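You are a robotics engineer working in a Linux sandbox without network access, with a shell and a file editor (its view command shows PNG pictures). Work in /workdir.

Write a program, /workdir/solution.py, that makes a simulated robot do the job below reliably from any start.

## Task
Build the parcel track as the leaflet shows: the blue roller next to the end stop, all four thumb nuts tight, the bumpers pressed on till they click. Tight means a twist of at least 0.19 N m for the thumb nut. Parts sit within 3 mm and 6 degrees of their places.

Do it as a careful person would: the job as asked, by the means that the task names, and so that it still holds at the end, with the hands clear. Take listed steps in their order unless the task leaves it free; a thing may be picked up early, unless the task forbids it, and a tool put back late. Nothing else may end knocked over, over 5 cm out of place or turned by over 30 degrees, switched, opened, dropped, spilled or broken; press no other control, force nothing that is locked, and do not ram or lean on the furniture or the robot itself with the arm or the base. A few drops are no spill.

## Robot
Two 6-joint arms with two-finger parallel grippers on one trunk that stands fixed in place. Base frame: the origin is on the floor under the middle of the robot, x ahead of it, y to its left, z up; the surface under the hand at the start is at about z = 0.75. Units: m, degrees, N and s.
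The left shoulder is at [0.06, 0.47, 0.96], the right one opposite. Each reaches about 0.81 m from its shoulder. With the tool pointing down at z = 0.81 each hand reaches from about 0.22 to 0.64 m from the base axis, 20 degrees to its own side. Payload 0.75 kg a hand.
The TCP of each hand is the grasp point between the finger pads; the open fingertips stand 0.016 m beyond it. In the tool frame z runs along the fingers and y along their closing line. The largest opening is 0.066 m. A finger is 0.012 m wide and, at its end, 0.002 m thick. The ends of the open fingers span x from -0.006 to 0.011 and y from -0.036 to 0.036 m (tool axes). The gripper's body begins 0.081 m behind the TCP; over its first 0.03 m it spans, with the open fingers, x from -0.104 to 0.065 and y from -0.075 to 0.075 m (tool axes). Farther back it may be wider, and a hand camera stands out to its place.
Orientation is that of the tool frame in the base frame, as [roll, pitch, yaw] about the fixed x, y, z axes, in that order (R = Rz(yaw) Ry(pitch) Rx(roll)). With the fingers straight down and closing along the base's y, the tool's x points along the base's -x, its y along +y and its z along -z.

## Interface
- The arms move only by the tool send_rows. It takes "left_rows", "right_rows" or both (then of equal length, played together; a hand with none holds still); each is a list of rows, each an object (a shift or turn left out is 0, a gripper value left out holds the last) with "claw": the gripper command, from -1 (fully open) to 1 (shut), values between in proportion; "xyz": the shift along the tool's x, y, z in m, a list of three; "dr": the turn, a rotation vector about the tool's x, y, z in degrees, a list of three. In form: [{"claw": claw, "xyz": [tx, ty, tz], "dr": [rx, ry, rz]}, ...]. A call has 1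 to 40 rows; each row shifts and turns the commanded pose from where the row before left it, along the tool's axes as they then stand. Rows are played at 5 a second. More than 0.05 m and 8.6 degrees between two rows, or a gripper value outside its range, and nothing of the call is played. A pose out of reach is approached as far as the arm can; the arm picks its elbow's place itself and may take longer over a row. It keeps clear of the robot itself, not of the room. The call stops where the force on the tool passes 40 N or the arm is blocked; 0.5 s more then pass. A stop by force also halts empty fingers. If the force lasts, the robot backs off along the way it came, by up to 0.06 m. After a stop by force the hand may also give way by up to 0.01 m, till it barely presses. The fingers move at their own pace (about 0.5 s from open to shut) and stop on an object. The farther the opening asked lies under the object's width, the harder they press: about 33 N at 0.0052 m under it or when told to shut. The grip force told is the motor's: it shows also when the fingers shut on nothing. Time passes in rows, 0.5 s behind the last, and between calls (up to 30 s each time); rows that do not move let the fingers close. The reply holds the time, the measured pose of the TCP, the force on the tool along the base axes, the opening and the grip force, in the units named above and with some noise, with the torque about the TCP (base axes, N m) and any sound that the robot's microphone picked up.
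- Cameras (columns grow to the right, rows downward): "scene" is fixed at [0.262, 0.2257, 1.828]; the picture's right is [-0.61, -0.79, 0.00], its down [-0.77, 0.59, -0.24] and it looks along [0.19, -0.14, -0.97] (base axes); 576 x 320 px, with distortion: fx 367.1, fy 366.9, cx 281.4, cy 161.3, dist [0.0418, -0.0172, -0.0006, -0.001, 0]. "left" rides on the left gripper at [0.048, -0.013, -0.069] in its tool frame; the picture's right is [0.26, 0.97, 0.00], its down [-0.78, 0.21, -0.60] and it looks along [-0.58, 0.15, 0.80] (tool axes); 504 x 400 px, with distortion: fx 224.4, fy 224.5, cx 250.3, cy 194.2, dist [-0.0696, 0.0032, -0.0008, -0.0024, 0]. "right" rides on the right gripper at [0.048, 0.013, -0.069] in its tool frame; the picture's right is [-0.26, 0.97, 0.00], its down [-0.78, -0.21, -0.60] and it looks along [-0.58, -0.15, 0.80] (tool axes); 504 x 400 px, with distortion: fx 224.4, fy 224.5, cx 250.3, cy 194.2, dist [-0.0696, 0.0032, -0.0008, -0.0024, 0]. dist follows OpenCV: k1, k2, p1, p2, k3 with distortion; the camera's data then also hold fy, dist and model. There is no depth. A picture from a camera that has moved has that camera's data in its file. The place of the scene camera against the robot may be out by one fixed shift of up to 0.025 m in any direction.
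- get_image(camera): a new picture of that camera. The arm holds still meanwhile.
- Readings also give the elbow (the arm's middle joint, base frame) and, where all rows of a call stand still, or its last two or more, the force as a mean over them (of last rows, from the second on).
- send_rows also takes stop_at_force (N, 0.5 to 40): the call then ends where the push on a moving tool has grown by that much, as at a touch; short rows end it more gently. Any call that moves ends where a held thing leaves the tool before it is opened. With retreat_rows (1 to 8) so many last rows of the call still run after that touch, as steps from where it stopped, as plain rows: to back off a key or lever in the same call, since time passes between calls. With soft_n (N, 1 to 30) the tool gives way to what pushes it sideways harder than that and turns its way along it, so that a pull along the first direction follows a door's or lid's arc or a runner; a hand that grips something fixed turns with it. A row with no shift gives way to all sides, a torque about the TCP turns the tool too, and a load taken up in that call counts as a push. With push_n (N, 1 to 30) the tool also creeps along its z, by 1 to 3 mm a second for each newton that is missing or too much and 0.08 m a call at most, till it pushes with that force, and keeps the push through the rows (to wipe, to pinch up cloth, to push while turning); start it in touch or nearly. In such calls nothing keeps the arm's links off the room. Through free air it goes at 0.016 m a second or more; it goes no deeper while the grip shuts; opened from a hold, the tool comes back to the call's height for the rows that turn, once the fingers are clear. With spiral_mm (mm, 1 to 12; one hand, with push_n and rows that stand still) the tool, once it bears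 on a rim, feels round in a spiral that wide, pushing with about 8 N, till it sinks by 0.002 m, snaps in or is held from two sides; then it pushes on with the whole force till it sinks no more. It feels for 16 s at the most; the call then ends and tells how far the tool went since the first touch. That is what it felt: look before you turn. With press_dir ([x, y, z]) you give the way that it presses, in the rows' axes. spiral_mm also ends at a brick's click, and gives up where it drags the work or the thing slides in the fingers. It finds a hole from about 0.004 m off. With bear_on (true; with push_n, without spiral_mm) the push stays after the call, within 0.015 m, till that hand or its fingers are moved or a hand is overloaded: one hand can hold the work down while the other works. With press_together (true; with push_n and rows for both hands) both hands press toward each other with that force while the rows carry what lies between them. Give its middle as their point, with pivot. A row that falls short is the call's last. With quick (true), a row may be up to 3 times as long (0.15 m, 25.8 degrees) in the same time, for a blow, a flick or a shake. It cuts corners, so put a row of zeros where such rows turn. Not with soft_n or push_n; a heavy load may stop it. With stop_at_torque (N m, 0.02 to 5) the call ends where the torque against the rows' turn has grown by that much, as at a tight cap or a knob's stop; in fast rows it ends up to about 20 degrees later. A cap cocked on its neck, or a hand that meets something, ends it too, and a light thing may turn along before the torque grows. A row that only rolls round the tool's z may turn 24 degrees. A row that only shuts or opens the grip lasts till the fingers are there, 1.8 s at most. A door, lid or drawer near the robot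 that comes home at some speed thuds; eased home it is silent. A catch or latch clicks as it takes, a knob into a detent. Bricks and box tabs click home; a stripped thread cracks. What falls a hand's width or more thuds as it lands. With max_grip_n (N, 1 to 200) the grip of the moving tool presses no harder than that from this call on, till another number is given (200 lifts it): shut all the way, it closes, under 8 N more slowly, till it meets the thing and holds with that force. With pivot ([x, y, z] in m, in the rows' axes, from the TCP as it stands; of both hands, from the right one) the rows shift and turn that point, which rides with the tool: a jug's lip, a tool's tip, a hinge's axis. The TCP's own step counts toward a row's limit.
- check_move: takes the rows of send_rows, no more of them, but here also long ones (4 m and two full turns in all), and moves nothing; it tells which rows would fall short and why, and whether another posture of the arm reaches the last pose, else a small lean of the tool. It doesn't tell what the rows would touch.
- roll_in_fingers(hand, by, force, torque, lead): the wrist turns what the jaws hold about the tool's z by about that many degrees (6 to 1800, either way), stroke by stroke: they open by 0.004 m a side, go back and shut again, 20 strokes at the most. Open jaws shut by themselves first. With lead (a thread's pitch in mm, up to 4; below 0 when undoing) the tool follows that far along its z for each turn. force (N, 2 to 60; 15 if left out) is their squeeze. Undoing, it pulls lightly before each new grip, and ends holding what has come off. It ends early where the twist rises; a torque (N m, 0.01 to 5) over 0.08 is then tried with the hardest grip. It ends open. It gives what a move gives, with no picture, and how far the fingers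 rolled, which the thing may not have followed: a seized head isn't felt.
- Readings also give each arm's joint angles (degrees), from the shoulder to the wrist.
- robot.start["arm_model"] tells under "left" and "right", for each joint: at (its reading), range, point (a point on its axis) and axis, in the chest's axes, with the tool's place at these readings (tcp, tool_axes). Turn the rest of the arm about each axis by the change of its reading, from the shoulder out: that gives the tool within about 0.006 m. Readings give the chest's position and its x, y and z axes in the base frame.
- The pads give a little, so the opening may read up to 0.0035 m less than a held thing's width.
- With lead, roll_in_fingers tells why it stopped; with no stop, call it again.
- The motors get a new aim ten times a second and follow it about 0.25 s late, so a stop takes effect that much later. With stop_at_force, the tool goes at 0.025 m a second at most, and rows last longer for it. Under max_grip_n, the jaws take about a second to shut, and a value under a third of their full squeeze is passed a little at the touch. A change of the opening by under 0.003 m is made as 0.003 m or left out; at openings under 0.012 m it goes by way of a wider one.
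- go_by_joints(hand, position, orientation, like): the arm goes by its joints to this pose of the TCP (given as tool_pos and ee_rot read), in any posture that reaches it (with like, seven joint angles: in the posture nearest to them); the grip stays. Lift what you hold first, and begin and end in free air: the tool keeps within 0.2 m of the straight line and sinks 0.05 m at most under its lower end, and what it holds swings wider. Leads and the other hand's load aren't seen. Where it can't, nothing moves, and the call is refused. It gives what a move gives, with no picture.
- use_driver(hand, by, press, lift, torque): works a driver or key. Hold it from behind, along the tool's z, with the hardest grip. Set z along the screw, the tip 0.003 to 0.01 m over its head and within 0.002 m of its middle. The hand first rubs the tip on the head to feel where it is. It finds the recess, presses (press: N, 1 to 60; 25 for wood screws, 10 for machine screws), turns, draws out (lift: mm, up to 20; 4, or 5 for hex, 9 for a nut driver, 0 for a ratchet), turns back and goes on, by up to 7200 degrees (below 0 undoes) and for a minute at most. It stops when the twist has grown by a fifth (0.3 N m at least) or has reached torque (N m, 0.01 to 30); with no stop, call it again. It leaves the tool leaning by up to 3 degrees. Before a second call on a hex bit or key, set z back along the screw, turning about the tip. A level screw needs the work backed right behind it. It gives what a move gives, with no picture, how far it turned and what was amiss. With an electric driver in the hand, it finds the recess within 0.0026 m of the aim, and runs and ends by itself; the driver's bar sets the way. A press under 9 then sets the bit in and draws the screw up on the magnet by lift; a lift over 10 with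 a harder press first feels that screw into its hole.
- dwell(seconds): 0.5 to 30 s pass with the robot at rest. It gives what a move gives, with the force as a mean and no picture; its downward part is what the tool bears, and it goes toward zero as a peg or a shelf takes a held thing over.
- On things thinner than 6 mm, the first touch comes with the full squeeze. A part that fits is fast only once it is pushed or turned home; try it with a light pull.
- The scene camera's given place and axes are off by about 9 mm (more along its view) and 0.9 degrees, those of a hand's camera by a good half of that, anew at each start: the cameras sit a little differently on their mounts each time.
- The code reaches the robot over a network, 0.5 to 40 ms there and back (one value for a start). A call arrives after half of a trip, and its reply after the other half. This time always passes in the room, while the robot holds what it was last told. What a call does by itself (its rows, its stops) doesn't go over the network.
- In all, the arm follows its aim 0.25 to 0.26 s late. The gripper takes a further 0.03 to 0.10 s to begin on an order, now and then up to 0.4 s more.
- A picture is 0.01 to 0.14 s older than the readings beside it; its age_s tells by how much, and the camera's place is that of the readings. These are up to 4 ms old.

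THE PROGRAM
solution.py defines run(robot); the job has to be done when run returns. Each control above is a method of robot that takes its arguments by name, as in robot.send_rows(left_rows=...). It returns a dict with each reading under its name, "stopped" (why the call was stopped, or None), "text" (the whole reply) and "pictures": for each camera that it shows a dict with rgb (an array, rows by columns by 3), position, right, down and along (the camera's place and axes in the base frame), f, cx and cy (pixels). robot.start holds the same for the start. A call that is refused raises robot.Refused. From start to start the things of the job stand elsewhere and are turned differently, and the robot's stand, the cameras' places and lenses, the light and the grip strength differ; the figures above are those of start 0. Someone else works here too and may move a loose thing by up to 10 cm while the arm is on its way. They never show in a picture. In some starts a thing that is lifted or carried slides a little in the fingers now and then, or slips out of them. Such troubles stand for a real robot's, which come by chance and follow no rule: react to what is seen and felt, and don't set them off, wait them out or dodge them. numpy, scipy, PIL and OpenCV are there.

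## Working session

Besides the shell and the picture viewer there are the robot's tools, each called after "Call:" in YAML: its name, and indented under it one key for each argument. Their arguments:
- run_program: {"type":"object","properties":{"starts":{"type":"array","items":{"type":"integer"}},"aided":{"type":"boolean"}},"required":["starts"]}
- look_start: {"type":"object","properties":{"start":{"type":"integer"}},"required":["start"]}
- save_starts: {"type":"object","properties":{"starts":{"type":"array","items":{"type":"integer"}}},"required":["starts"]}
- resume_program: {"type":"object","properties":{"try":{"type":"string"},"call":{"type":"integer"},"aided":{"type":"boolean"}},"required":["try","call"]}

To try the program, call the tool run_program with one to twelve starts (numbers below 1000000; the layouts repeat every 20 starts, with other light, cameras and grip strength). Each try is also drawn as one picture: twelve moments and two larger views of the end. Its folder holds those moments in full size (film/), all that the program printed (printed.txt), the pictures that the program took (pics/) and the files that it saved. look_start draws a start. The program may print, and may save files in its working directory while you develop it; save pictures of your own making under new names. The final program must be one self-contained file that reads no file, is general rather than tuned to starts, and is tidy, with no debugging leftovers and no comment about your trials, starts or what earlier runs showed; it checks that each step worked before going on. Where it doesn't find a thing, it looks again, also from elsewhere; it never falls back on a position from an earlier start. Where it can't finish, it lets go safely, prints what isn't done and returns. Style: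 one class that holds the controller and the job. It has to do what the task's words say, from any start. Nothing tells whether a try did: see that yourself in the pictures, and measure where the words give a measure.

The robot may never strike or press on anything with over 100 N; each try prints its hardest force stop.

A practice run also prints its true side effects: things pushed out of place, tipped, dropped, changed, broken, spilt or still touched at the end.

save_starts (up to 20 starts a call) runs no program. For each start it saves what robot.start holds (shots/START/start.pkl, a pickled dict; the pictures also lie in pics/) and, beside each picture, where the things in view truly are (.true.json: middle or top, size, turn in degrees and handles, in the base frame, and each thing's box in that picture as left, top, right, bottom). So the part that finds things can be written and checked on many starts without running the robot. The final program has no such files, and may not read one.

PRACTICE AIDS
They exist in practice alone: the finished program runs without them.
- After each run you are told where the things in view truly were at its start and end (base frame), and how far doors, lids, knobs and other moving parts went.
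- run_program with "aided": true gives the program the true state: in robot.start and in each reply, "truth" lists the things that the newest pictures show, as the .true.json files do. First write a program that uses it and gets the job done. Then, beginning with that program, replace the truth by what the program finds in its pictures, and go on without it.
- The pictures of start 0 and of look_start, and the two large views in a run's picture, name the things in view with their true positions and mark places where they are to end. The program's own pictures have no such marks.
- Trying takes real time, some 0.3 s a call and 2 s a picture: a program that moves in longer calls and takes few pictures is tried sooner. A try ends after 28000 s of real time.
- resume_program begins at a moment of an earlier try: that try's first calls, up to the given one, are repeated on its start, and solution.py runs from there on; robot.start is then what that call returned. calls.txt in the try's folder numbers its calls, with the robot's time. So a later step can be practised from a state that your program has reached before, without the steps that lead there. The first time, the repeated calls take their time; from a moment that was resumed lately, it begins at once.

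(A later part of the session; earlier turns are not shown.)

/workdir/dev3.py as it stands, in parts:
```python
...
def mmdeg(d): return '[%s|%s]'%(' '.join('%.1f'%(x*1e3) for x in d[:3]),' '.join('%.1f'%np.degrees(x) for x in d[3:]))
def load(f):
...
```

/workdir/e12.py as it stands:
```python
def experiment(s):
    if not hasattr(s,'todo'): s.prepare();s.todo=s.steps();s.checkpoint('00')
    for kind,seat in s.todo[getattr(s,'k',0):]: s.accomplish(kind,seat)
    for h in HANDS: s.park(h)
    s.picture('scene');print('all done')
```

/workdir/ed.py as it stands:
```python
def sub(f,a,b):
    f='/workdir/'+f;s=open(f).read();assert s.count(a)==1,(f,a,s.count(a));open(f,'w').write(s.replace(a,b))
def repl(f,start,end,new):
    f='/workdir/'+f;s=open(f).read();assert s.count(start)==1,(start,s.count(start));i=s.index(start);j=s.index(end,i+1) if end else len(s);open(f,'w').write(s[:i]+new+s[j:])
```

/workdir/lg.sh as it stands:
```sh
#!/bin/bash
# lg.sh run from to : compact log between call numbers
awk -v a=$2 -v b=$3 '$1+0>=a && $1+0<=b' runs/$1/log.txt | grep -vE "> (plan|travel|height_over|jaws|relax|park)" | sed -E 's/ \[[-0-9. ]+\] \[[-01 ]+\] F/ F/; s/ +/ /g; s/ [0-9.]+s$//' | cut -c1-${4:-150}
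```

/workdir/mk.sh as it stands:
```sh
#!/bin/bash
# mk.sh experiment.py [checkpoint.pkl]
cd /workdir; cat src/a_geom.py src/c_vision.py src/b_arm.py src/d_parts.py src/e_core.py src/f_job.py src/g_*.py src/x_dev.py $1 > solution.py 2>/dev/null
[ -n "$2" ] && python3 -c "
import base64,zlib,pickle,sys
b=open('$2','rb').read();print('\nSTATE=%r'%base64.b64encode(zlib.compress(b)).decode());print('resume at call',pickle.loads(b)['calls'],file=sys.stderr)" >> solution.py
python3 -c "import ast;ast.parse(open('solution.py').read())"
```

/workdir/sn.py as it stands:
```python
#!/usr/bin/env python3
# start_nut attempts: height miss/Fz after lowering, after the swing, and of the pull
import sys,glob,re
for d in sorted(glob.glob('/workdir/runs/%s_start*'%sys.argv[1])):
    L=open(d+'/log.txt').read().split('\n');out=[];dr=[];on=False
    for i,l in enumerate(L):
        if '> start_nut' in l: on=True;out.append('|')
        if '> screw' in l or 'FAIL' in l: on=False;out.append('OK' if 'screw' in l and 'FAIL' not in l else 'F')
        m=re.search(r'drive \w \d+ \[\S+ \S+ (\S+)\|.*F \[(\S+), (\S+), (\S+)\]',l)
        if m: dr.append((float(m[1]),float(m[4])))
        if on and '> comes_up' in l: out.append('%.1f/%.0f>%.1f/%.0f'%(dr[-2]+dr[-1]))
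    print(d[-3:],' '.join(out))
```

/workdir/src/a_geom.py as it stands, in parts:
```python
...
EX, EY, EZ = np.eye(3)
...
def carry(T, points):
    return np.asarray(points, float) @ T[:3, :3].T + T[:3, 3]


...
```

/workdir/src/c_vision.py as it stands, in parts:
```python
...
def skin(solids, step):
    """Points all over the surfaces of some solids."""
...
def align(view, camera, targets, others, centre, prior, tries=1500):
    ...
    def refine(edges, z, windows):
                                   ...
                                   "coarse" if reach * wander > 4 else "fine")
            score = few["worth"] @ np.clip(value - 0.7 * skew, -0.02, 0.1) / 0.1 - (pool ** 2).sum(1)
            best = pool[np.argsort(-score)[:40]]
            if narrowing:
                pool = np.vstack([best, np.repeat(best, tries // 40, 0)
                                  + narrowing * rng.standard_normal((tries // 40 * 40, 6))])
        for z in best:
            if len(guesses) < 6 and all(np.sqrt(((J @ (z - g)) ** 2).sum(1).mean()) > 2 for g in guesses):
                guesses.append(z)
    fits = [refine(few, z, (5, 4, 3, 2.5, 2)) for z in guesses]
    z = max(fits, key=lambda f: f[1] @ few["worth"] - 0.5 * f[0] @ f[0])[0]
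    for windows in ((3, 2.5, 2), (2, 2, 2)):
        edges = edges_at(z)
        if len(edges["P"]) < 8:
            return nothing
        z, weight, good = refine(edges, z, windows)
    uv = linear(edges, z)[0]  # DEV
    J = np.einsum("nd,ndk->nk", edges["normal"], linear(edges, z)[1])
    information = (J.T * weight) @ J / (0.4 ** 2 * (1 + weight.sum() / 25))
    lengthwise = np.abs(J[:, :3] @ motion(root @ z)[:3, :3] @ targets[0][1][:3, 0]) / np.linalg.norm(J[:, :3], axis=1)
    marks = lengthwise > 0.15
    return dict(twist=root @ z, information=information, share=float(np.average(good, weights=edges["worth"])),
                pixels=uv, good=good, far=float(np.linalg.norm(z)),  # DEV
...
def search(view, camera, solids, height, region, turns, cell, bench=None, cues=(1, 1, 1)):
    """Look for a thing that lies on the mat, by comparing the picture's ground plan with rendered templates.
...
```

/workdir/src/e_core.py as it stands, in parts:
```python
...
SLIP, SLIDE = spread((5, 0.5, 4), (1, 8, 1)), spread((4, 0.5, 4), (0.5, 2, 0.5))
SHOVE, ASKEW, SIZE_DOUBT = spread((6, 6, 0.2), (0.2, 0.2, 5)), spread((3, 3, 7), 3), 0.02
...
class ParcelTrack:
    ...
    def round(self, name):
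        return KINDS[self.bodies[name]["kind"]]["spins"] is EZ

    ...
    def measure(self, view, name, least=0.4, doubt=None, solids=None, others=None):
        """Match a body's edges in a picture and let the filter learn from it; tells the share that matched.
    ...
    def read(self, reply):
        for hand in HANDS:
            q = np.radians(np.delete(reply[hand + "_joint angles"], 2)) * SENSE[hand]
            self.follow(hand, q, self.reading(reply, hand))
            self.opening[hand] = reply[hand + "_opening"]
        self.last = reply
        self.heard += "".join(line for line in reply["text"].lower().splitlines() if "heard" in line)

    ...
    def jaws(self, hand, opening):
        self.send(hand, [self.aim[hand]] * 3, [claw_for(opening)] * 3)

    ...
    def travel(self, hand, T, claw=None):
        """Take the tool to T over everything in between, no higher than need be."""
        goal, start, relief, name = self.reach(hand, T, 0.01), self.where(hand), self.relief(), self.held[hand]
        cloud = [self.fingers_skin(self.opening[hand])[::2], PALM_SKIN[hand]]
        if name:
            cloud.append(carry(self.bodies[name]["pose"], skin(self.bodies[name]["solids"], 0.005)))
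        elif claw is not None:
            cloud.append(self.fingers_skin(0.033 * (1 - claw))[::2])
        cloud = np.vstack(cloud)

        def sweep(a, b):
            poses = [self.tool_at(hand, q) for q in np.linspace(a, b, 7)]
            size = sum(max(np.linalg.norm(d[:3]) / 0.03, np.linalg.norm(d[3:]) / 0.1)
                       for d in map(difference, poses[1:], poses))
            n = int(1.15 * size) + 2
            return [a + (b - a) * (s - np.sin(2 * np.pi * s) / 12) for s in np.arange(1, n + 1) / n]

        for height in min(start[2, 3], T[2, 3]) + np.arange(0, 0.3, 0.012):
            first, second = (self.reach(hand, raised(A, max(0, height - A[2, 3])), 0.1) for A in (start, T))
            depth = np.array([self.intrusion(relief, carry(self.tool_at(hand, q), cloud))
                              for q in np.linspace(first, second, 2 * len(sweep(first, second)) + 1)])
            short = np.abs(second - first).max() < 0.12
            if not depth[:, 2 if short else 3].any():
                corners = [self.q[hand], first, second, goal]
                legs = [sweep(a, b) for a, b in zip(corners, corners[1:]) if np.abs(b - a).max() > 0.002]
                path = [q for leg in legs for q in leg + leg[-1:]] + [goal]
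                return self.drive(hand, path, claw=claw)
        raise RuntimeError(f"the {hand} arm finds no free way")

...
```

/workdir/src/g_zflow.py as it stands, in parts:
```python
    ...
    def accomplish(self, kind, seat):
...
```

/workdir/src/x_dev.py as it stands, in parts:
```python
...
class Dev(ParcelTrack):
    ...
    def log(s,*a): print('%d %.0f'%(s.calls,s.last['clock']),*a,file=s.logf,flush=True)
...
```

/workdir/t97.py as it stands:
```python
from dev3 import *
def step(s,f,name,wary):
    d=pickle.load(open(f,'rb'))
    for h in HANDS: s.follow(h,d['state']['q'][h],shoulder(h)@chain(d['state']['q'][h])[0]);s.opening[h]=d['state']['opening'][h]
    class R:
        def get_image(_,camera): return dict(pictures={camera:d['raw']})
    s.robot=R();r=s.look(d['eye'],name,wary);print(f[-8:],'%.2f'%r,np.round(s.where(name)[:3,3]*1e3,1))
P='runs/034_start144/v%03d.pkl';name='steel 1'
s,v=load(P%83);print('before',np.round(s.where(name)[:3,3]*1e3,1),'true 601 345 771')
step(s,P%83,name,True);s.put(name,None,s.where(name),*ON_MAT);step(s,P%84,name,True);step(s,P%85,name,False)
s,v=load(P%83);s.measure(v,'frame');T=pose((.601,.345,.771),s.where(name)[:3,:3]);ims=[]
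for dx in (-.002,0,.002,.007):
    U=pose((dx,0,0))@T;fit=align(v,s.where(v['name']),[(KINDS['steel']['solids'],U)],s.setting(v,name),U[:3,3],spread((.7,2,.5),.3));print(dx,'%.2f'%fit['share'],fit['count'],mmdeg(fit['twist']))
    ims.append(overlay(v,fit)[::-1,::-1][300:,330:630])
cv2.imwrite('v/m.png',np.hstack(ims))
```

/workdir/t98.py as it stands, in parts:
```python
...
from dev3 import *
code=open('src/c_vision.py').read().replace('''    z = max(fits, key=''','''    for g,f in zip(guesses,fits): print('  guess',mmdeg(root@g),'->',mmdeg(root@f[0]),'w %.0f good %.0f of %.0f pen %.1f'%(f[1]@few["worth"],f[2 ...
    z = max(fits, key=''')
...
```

```bash
cd /workdir && cp src/c_vision.py /tmp/old_vision.py && python3 - <<'EOF'
from ed import *
sub('src/c_vision.py','''                guesses.append(z)
    fits = [refine(few, z, (5, 4, 3, 2.5, 2)) for z in guesses]
    z = max(fits, key=lambda f: f[1] @ few["worth"] - 0.5 * f[0] @ f[0])[0]
''','''                guesses.append(z)
        _, sizes, ways = np.linalg.svd(np.einsum("nd,ndk->nk", few["normal"], J), full_matrices=False)
        steps = min(6, int(2 * sizes[0] / np.sqrt(len(J)) / 4))
        guesses += [2 * k / steps * ways[0] for k in range(-steps, steps + 1) if k]
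    fits = [refine(few, z, (5, 4, 3, 2.5, 2)) for z in guesses]
    z = max(fits, key=lambda f: (f[1] + f[2]) @ few["worth"] - f[0] @ f[0])[0]
''')
EOF
OMP_NUM_THREADS=1 python3 t97.py | head -4
cat > t99.py <<'EOF'
import dev3,re,copy
from dev3 import *
new=dev3.align;g=dict(dev3.__dict__);exec(open('/tmp/old_vision.py').read(),g);old=g['align']
np.random.seed(0);jobs=[]
for d in sorted(glob.glob('runs/025_*')+glob.glob('runs/034_*')):
    for l in open(d+'/log.txt'):
        m=re.search(r' v(\d+) ([lrs]) (frame|\w+ \d) (ok|NO)',l)
        if m and os.path.exists(f'{d}/v{m[1]}.pkl') and (m[3]!='frame' or np.random.rand()<.15) and m[2]!='s' and (m[3][:3]!='nut' or np.random.rand()<.3): jobs.append((f'{d}/v{m[1]}.pkl',m[3]))
jobs=sorted(set(jobs));np.random.shuffle(jobs);jobs=jobs[int(sys.argv[1])::2];t0=time.time();n=0;tt=[0,0]
for f,name in jobs:
    if time.time()-t0>520: break
    try:
        s,v=load(f)
        if name not in s.bodies or s.bodies[name].get('lost'): continue
        dev3.align=old
        if name!='frame': s.measure(v,'frame')
        res=[];cov,bodies=s.cov,s.bodies
        for k,a in enumerate((old,new)):
            s.cov=cov.copy();s.bodies={x:{p:(q.copy() if isinstance(q,np.ndarray) else q) for p,q in b.items()} for x,b in bodies.items()};dev3.align=a;t=time.process_time()
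            s.measure(v,name,doubt=None if name=='frame' else SHOVE if name not in s.held.values() else SLIDE if s.round(name) else SLIP);res.append(v['fit']);tt[k]+=time.process_time()-t
    except Exception as e: print('err',f,name,repr(e));continue
    n+=1;a,b=res
    if np.linalg.norm(a['twist'][:3]-b['twist'][:3])>.002 and max(a['share'],b['share'])>.4 or abs(a['share']-b['share'])>.12:
        print(f[5:-4],name,s.bodies[name]['parent'],'%.2f'%a['share'],mmdeg(a['twist']),'-> %.2f'%b['share'],mmdeg(b['twist']),flush=True)
print(n,'views',np.round(tt))
EOF
(OMP_NUM_THREADS=1 python3 t99.py 0 > /tmp/a.txt & OMP_NUM_THREADS=1 python3 t99.py 1 > /tmp/b.txt; wait); cat /tmp/a.txt /tmp/b.txt | cut -c1-150 | sed 's/_start/_/' | head -70
```

```text
before [603.2 347.9 771. ] true 601 345 771
v083.pkl 0.69 [599.9 347.5 771. ]
v084.pkl 0.48 [601.  348.1 771. ]
v085.pkl 0.72 [600.1 347.4 771. ]
025_75/v309 bumper 1 None 0.93 [0.5 -1.7 -0.0|0.1 -0.2 0.4] -> 0.80 [0.2 -1.3 0.4|-0.1 -0.2 0.0]
025_75/v059 steel 3 None 0.50 [1.1 -0.7 -0.6|0.0 0.0 0.0] -> 0.61 [1.0 1.4 -0.2|-0.1 -0.0 -0.1]
025_109/v097 blue 1 right 0.50 [-0.9 0.2 -0.1|0.0 -0.5 0.8] -> 0.63 [-1.9 0.2 0.1|0.0 -0.6 0.9]
025_83/v025 steel 5 left 0.44 [1.0 -0.1 0.1|-0.0 -0.2 -0.1] -> 0.50 [1.8 -1.6 -4.6|0.0 2.6 -1.0]
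676 views [174. 190.]
025_119/v067 steel 5 left 0.52 [-0.0 0.0 -0.4|0.0 0.1 0.0] -> 0.69 [-2.4 -0.1 -3.7|0.0 -4.5 0.2]
034_144/v085 steel 1 None 0.53 [0.6 -0.0 0.6|0.1 -0.1 -0.1] -> 0.73 [-9.0 1.4 -0.2|0.1 0.0 -0.2]
681 views [175. 191.]
```

```bash
cd /workdir && cat e14.py; cat > e18.py <<'EOF'
def experiment(s):
    # the stop is let fall just over its slot once, to try the look into the seat
    lower=s.lower
    def once(hand,name,*a):
        s.lower=lower;s.jaws(hand,.016);return lower(hand,name,*a)
    s.lower=once
    s.checkpoint=lambda t:0
    for kind,seat in s.todo[s.k:][:2]: s.accomplish(kind,seat)
    print('done')
EOF
./mk.sh e18.py runs/034_start157/ck_07.pkl
```

```text
def experiment(s):
    k=s.k
    for kind,seat in s.todo[k:k+4]: s.accomplish(kind,seat)
    print('done')resume at call 238
```

Call:
resume_program:
  try: "034_start157"
  call: 238
  aided: true

```text
start 157: the program ran to its end; ended at 632 s after 60 calls; force stops 0; side effects: none; picture: runs/035_start157/film.png
truly, at the start (base frame, m): steel roller middle [0.499, 0.395, 0.771], turned 0.0 degrees; steel roller middle [0.295, 0.395, 0.771], turned 0.0 degrees; steel roller middle [0.55, 0.395, 0.771], turned 0.0 degrees; steel roller middle [0.346, 0.395, 0.771], turned 0.0 degrees; steel roller middle [0.601, 0.395, 0.771], turned 0.0 degrees; steel roller middle [0.448, 0.395, 0.771], turned 0.0 degrees; brake roller middle [0.397, 0.395, 0.771], turned 0.0 degrees; end stop middle [0.45, -0.33, 0.789], turned -90.0 degrees; side guide middle [0.372, 0.05, 0.765], turned -90.0 degrees; side guide middle [0.316, 0.07, 0.765], turned -90.0 degrees; entry bumper middle [0.565, -0.2, 0.769], turned -90.0 degrees; thumb nut middle [0.48, -0.2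, 0.767], turned -90.0 degrees; thumb nut middle [0.48, -0.262, 0.767], turned -90.0 degrees; entry bumper middle [0.565, -0.262, 0.769], turned -90.0 degrees; thumb nut middle [0.405, -0.2, 0.767], turned -90.0 degrees; thumb nut middle [0.394, -0.288, 0.767], turned 155.0 degrees
truly, at the end (base frame, m): steel roller middle [0.51, 0.106, 0.796], turned -90.0 degrees; steel roller middle [0.511, 0.014, 0.796], turned -90.0 degrees; steel roller middle [0.51, 0.152, 0.796], turned -90.0 degrees; steel roller middle [0.51, -0.032, 0.796], turned -90.0 degrees; steel roller middle [0.509, 0.199, 0.796], turned -90.0 degrees; steel roller middle [0.51, 0.06, 0.796], turned -90.0 degrees; brake roller middle [0.511, -0.077, 0.796], turned 90.0 degrees; end stop middle [0.509, -0.122, 0.809], turned -90.0 degrees; side guide middle [0.586, 0.06, 0.811], turned -90.0 degrees; side guide middle [0.316, 0.07, 0.765], turned -90.0 degrees; entry bumper middle [0.565, -0.2, 0.769], turned -90.0 degrees; thumb nut middle [0.48, -0.2, 0.767], turned -90.0 degrees; thumb nut middle [0.48, -0.262, 0.767], turned -90.0 degrees; entry bumper middle [0.565, -0.262, 0.769], turned -90.0 degrees; thumb nut middle [0.405, -0.2, 0.767], turned -90.0 degrees; thumb nut middle [0.394, -0.288, 0.767], turned 155.0 degrees
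done
```

```bash
cd /workdir && ./lg.sh 035_start157 238 275 125 | grep -vE "frame ok| s (nut|bumper|guide)|op 0.06|BELIEVE" | sed -n 4,52p; ./mk.sh e14.py runs/034_start155/ck_10.pkl
```

```text
238 509 plan 0.1 grasp [ 1. 0. 24.] tool z [ 0.17 0. -0.98] q [ 21. 22. 111. -7. 38. 18.]
238 509 > pick right stop 1
238 509 > seize right stop 1
239 512 drive r 13 [1.0 0.1 0.6|0.1 0.0 -0.1] F [7.0, 2.4, -2.3]
240 512 v092 r frame NO 0.82 9 [0.4 0.2 0.7|0.0 -0.0 -0.0] far 0.2
240 512 v092 r stop 1 ok 0.85 87 [-0.9 0.5 -1.0|-0.4 0.2 -0.8] far 2.4 [ 7.7 1.9 -0. ]
240 512 > grip right stop 1
241 514 drive r 2 [0.3 -1.5 -1.0|0.0 -0.0 0.2] F [1.8, 0.9, 2.6]
242 515 drive r 1 [0.4 -1.0 1.1|-0.1 -0.1 -0.2] F [3.0, 1.2, -3.3]
243 517 drive r 5 [0.3 -0.1 0.5|-0.2 0.0 0.2] F [1.3, 1.2, 3.3]
244 518 op 0.0051 30.3 F [0.2, -0.3, 3.9] [-0.09, 0.11, -0.01] at [ 0.4588 -0.3275 0.8136]
245 520 drive r 4 [-1.4 0.8 -0.5|0.1 0.1 0.2] F [-0.2, -0.8, -5.6]
245 520 > thread right stop 1 0.026
245 520 > line_up right stop 1 0.026
246 524 drive r 12 [9.1 -17.9 -4.2|-1.4 0.4 -0.4] F [-11.0, -14.4, -1.0]
246 524 > face left 0.17
247 531 drive l 30 [-0.5 -2.3 3.2|-0.4 -0.3 0.1] F [-9.5, 7.5, -0.7]
247 531 face left dist 230 [ 0.09 -0.83 -0.55] [-40. 48. 49. -31. 55. 55.]
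248 531 v093 l stop 1 ok 0.85 111 [-6.6 -0.4 -12.3|-1.9 0.7 0.2] far 5.7 [0.2 4.1 0.5]
249 531 v094 r stop 1 ok 0.87 58 [-0.1 -0.7 0.1|0.1 -0.0 0.2] far 1.8 [0.3 6.7 1.8]
250 534 drive r 4 [-1.2 3.0 -0.6|0.4 0.1 -1.1] F [10.9, 10.3, -1.2]
251 535 drive r 2 [-0.3 1.7 -0.3|0.0 0.1 -0.2] F [1.6, 0.4, 2.8]
252 536 drive r 1 [0.3 -0.5 -2.2|-0.2 0.1 -0.1] F [11.1, 8.6, -2.6]
253 536 v095 l stop 1 ok 0.97 132 [0.2 -0.3 -1.9|1.5 0.1 -0.2] far 1.6 SHIFTED [0.2 5. 1.2]
254 536 v096 r stop 1 ok 0.58 45 [0.0 0.2 0.1|-0.1 0.0 -0.1] far 0.5 [0.3 4.7 1. ]
255 538 drive r 1 [0.2 1.2 0.8|0.4 0.1 -0.3] F [-9.5, -7.9, -1.4]
256 539 drive r 1 [0.1 0.3 -0.0|0.1 0.0 -0.1] F [8.3, 6.5, -2.4]
257 540 op 0.0161 0.0 F [10.7, 8.6, -0.8] [-0.08, 0.16, -0.05] at [ 0.5164 -0.1185 0.8728]
258 542 drive r 4 [-0.3 0.7 2.5|0.1 -0.2 0.1] F [1.5, 0.3, 2.9]
258 542 FAIL 8 stop stop 1 has slipped out of the right hand ['fit_long', 'thread', '<genexpr>', 'once', 'lower', 'watch']
261 551 drive l 30 [-0.1 0.5 0.5|-0.1 -0.0 -0.1] F [6.3, 1.8, -0.6]
262 552 op 0.0161 0.1 F [6.0, 3.6, -0.7] [-0.15, 0.11, 0.01] at [ 0.5166 -0.1193 0.8597]
263 553 op 0.0261 0.0 F [4.3, 4.5, -0.7] [-0.18, 0.11, -0.04] at [ 0.5167 -0.1192 0.8598]
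264 555 drive r 6 [0.3 0.2 0.6|0.1 -0.2 -0.0] F [0.2, 0.3, -3.9]
265 561 drive r 25 [-1.0 0.8 0.6|-0.4 -0.4 0.2] F [5.1, -0.9, 0.1]
265 561 > survey
266 561 > spot
266 561 STEP 8 stop [ 0. -0.182 0.005] 1
266 561 > dropped_in stop
266 561 > face right 0.15
267 574 drive r 24 [-0.7 -0.3 0.5|0.3 0.3 -0.1] F [-6.7, -3.1, 1.4]
267 574 face right dist 150 [ 0.08 0.72 -0.69] [ 26. 35. 77. 31. 56. -79.]
268 574 v098 r stop 1 ok 0.93 117 [-0.4 -0.9 0.8|-0.6 0.5 0.4] far 0.7 [2.4 3.5 0.2]
268 574 > sits stop 1
268 574 sits True [ 0.4 1. 1. -0.4 0.2 0.5]
268 574 STEP 9 guide [0.076 0. 0.007] 0
268 574 > fit_long guide 1
268 574 > fetch guide 1
268 574 plan 5.2 grasp [-30. 0. 12.] tool z [ 0. -0.64 -0.77] q [-41. 36. 107. -73. 28. 112.]resume at call 364
```

Call:
resume_program:
  try: "034_start155"
  call: 364
  aided: true

```text
start 155: the program ran to its end; ended at 2197 s after 752 calls; force stops 0; side effects: none; picture: runs/036_start155/film.png
truly, at the start (base frame, m): steel roller middle [0.599, 0.395, 0.771], turned 0.0 degrees; steel roller middle [0.395, 0.395, 0.771], turned 0.0 degrees; steel roller middle [0.65, 0.395, 0.771], turned 0.0 degrees; steel roller middle [0.446, 0.395, 0.771], turned 0.0 degrees; steel roller middle [0.701, 0.395, 0.771], turned 0.0 degrees; steel roller middle [0.548, 0.395, 0.771], turned 0.0 degrees; brake roller middle [0.497, 0.395, 0.771], turned 0.0 degrees; end stop middle [0.55, -0.33, 0.789], turned -90.0 degrees; side guide middle [0.472, 0.05, 0.765], turned -90.0 degrees; side guide middle [0.388, -0.057, 0.765], turned 96.0 degrees; entry bumper middle [0.665, -0.2, 0.769], turned -90.0 degrees; thumb nut middle [0.58, -0.2, 0.767], turned -90.0 degrees; thumb nut middle [0.58, -0.262, 0.767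], turned -90.0 degrees; entry bumper middle [0.665, -0.262, 0.769], turned -90.0 degrees; thumb nut middle [0.505, -0.2, 0.767], turned -90.0 degrees; thumb nut middle [0.47, -0.277, 0.767], turned -32.0 degrees
truly, at the end (base frame, m): steel roller middle [0.607, 0.151, 0.796], turned -91.0 degrees; steel roller middle [0.61, 0.059, 0.796], turned -90.0 degrees; steel roller middle [0.61, 0.196, 0.796], turned -91.0 degrees; steel roller middle [0.609, 0.013, 0.796], turned -90.0 degrees; steel roller middle [0.608, -0.033, 0.796], turned -90.0 degrees; steel roller middle [0.609, 0.105, 0.796], turned -90.0 degrees; brake roller middle [0.609, -0.079, 0.796], turned -90.0 degrees; end stop middle [0.608, -0.123, 0.809], turned -90.0 degrees; side guide middle [0.685, 0.059, 0.811], turned -90.0 degrees; side guide middle [0.532, 0.06, 0.811], turned 90.0 degrees; entry bumper middle [0.665, -0.201, 0.769], turned -90.0 degrees; thumb nut middle [0.531, -0.056, 0.827], turned -108.0 degrees; thumb nut middle [0.685, 0.173, 0.827], turned -25.0 degrees; entry bumper middle [0.665, -0.263, 0.769], turned -90.0 degrees; thumb nut middle [0.683, -0.057, 0.827], turned -31.0 degrees; thumb nut middle [0.533, 0.174, 0.827], turned -120.0 degrees
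done
```

```bash
cd /workdir && ./sn.py 036; ./sm.py 036; python3 - <<'EOF'
from ed import *
sub('src/e_core.py','''            cloud.append(carry(self.bodies[name]["pose"], skin(self.bodies[name]["solids"], 0.005)))
''','''            load = carry(self.bodies[name]["pose"], skin(self.bodies[name]["solids"], 0.005))
            cloud += [load, load + 0.008 * EZ]
''')
sub('src/e_core.py','''        """Take the tool to T over everything in between, no higher than need be."""''','''        """Take the tool to T over everything in between, with room for what it holds to slide a little."""''')
EOF
grep -E "tw |NUT" runs/036_start155/log.txt | awk '$1>560 && $1<740' | grep "tw " | awk '{printf "%s@%s ", $4, $6} END{print ""}' | cut -c1-1500; ./mk.sh e12.py; (OMP_NUM_THREADS=1 timeout 550 python3 fake.py 13 7 1 & OMP_NUM_THREADS=1 timeout 550 python3 fake.py 2 10 4; wait)
```

```text
155 | 9.6/6>9.5/5 8.4/7>7.0/3 8.1/7>6.4/6 8.7/5>8.6/5 9.1/4>8.9/5 9.1/9>9.0/6 9.3/6>9.0/6 2.2/3>2.3/1 OK | 2.9/9>2.9/4 OK F | 2.2/6>1.8/4 OK | 4.5/10>2.6/2 OK
== 155 nu2+763 nu1+94 
   FAIL@865 13 nut nut 4 is not where it was [fit_nut, take, pick, seize]
    nu3+152 nu4+107
    * shifted 2 403nu 865nu
0.17@779 0.14@804 0.17@829 0.12@854 0.10@879 0.11@905 0.14@930 0.13@955 0.15@980 0.13@1005 0.15@1030 0.14@1055 0.14@1080 0.11@1105 0.09@1130 0.10@1155 0.12@1180 0.15@1205 0.07@1230 -0.04@1256 0.11@1281 0.11@1306 0.14@1331 0.14@1357 0.06@1382 0.12@1408 0.17@1433 0.11@1458 0.14@1483 0.10@1508 0.14@1533 0.16@1558 0.15@1583 -0.05@1589 0.09@1596 0.09@1602 0.10@1608 0.19@1633 0.14@1658 0.13@1683 0.12@1708 0.14@1734 0.16@1759 0.17@1784 0.13@1809 0.14@1835 0.12@1860 0.16@1886 0.13@1911 0.12@1936 0.14@1961 0.13@1986 0.12@2011 0.11@2036 0.14@2061 0.11@2086 
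all done
13 cpu 30 sim 1999 923
all done
2 cpu 34 sim 1937 846
all done
7 cpu 36 sim 1658 707
all done
10 cpu 33 sim 1631 705
all done
4 cpu 31 sim 1683 729
all done
1 cpu 37 sim 1882 816
```

```bash
cd /workdir && ./lg.sh 036_start155 364 470 125 | grep -E "nut . (ok|NO)|NUT|frame (ok|NO)|op 0.02" | cut -c1-125 | head -40; tail -1 runs/036_start155/log.txt
```

```text
367 742 v130 r frame ok 0.56 184 [0.8 0.3 1.2|0.2 0.0 -0.2] far 0.7
369 756 v131 r frame NO 0.50 10 [0.6 -2.5 -1.7|-0.3 0.1 -0.2] far 1.3
369 756 v131 r nut 2 ok 0.69 91 [0.5 -0.7 0.8|-0.2 -0.1 0.0] far 0.7 [-2.7 -3. 0. ]
373 762 op 0.0245 33.0 F [1.3, 0.6, 0.2] [-0.04, 0.03, -0.12] at [ 0.4991 -0.1983 0.7776]
376 773 v132 r frame ok 0.51 51 [0.8 -0.4 0.4|-0.0 -0.2 -0.0] far 0.5
376 773 v132 r nut 2 ok 0.58 77 [-1.5 -1.2 0.1|-0.1 -0.2 0.0] far 1.6 [-3.6 -1.5 -0.5]
383 780 v133 r frame ok 0.57 85 [0.0 0.0 0.2|-0.0 -0.1 0.0] far 0.4
383 780 v133 r nut 2 ok 0.53 77 [-1.0 -0.6 0.1|0.1 0.1 0.0] far 1.3 [-3.2 -1.8 -0.1]
385 782 v134 r frame ok 0.56 77 [-0.1 -0.1 -0.0|0.0 0.0 -0.0] far 0.4
385 782 v134 r nut 2 ok 0.56 81 [-0.8 -0.5 0.0|0.1 0.0 0.0] far 1.2 [-3.9 -1.8 -0.6]
393 794 v135 r frame ok 0.56 86 [0.1 -0.0 0.9|-0.0 -0.1 0.0] far 0.6
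393 794 v135 r nut 2 ok 0.62 80 [-0.6 -0.4 0.0|0.1 -0.0 0.0] far 0.9 [-3. -1.8 -0.6]
403 807 v136 r frame ok 0.49 79 [0.1 0.1 1.3|-0.0 -0.2 0.1] far 0.8
403 807 v136 r nut 2 ok 0.47 68 [-1.3 -1.2 -0.9|-0.6 0.5 0.0] far 0.7 SHIFTED [-3.5 -2.9 -2. ]
412 820 v137 r frame ok 0.47 68 [0.2 0.2 1.0|-0.0 -0.2 0.1] far 0.6
412 820 v137 r nut 2 ok 0.47 51 [-0.8 -0.4 0.6|-1.8 2.1 0.0] far 1.6 [-3.6 -2.8 -1.1]
421 833 v138 r frame ok 0.54 51 [0.8 0.2 0.9|0.1 -0.2 0.0] far 0.8
421 833 v138 r nut 2 ok 0.53 53 [-0.3 -0.2 0.1|-0.5 0.5 0.0] far 0.6 [-4.7 -3.1 -1. ]
430 846 v139 r frame ok 0.51 46 [0.7 -0.1 0.9|0.0 -0.2 -0.0] far 0.5
430 846 v139 r nut 2 ok 0.46 45 [0.1 0.0 0.1|-0.2 0.2 0.0] far 0.5 [-4.7 -2.8 -0.8]
443 862 v140 r frame ok 0.61 52 [1.0 -0.3 0.4|-0.1 -0.2 -0.0] far 0.8
443 862 v140 r nut 2 ok 0.52 49 [-0.3 -0.2 -0.0|-0.2 0.1 0.0] far 0.5 [-4.2 -3. -1.3]
452 875 v141 r frame ok 0.53 42 [1.1 -0.2 0.6|0.0 -0.2 -0.1] far 0.7
452 875 v141 r nut 2 ok 0.55 51 [-0.2 -0.1 0.0|0.0 -0.2 0.0] far 0.4 [-4.7 -2.1 -0.5]
460 886 op 0.0241 33.2 F [5.2, 4.1, -2.7] [-0.01, -0.24, -0.06] at [ 0.6797 -0.0577 0.8435]
463 889 v142 r frame ok 0.64 69 [0.3 -0.2 0.4|-0.0 -0.0 0.0] far 0.3
463 889 v142 r nut 2 ok 0.58 61 [0.2 -0.2 -0.3|0.0 0.0 0.0] far 0.9 [-3.6 -1.5 -0.4]
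463 889 NUT {'centre': [0.687, -0.055, 0.833], 'yaw': -33.0, 'tilt': 0, 'foot_top_z': [0.824, 0.842]} 25 at [ 0.6834 -0.0565 
467 895 v143 r frame ok 0.53 66 [0.4 -0.2 0.8|-0.0 -0.1 -0.0] far 0.5
467 895 v143 r nut 2 ok 0.65 67 [0.0 -0.2 -0.2|-0.0 -0.0 0.0] far 0.6 [-3.7 -1.5 -0.4]
467 895 NUT {'centre': [0.687, -0.055, 0.833], 'yaw': -58.0, 'tilt': 0, 'foot_top_z': [0.824, 0.842]} 50 at [ 0.6833 -0.0565 
1116 2197 frame [605.6 57.8 804.0|0.0 -0.0 -0.4]
```

```bash
cd /workdir && cp -r src src_bak10 && ./mk.sh e12.py && rm -f runs/034_start14[0-8]/v*.jpg runs/034_start150/v*.jpg && du -sh runs
```

```text
4.4G	runs
```

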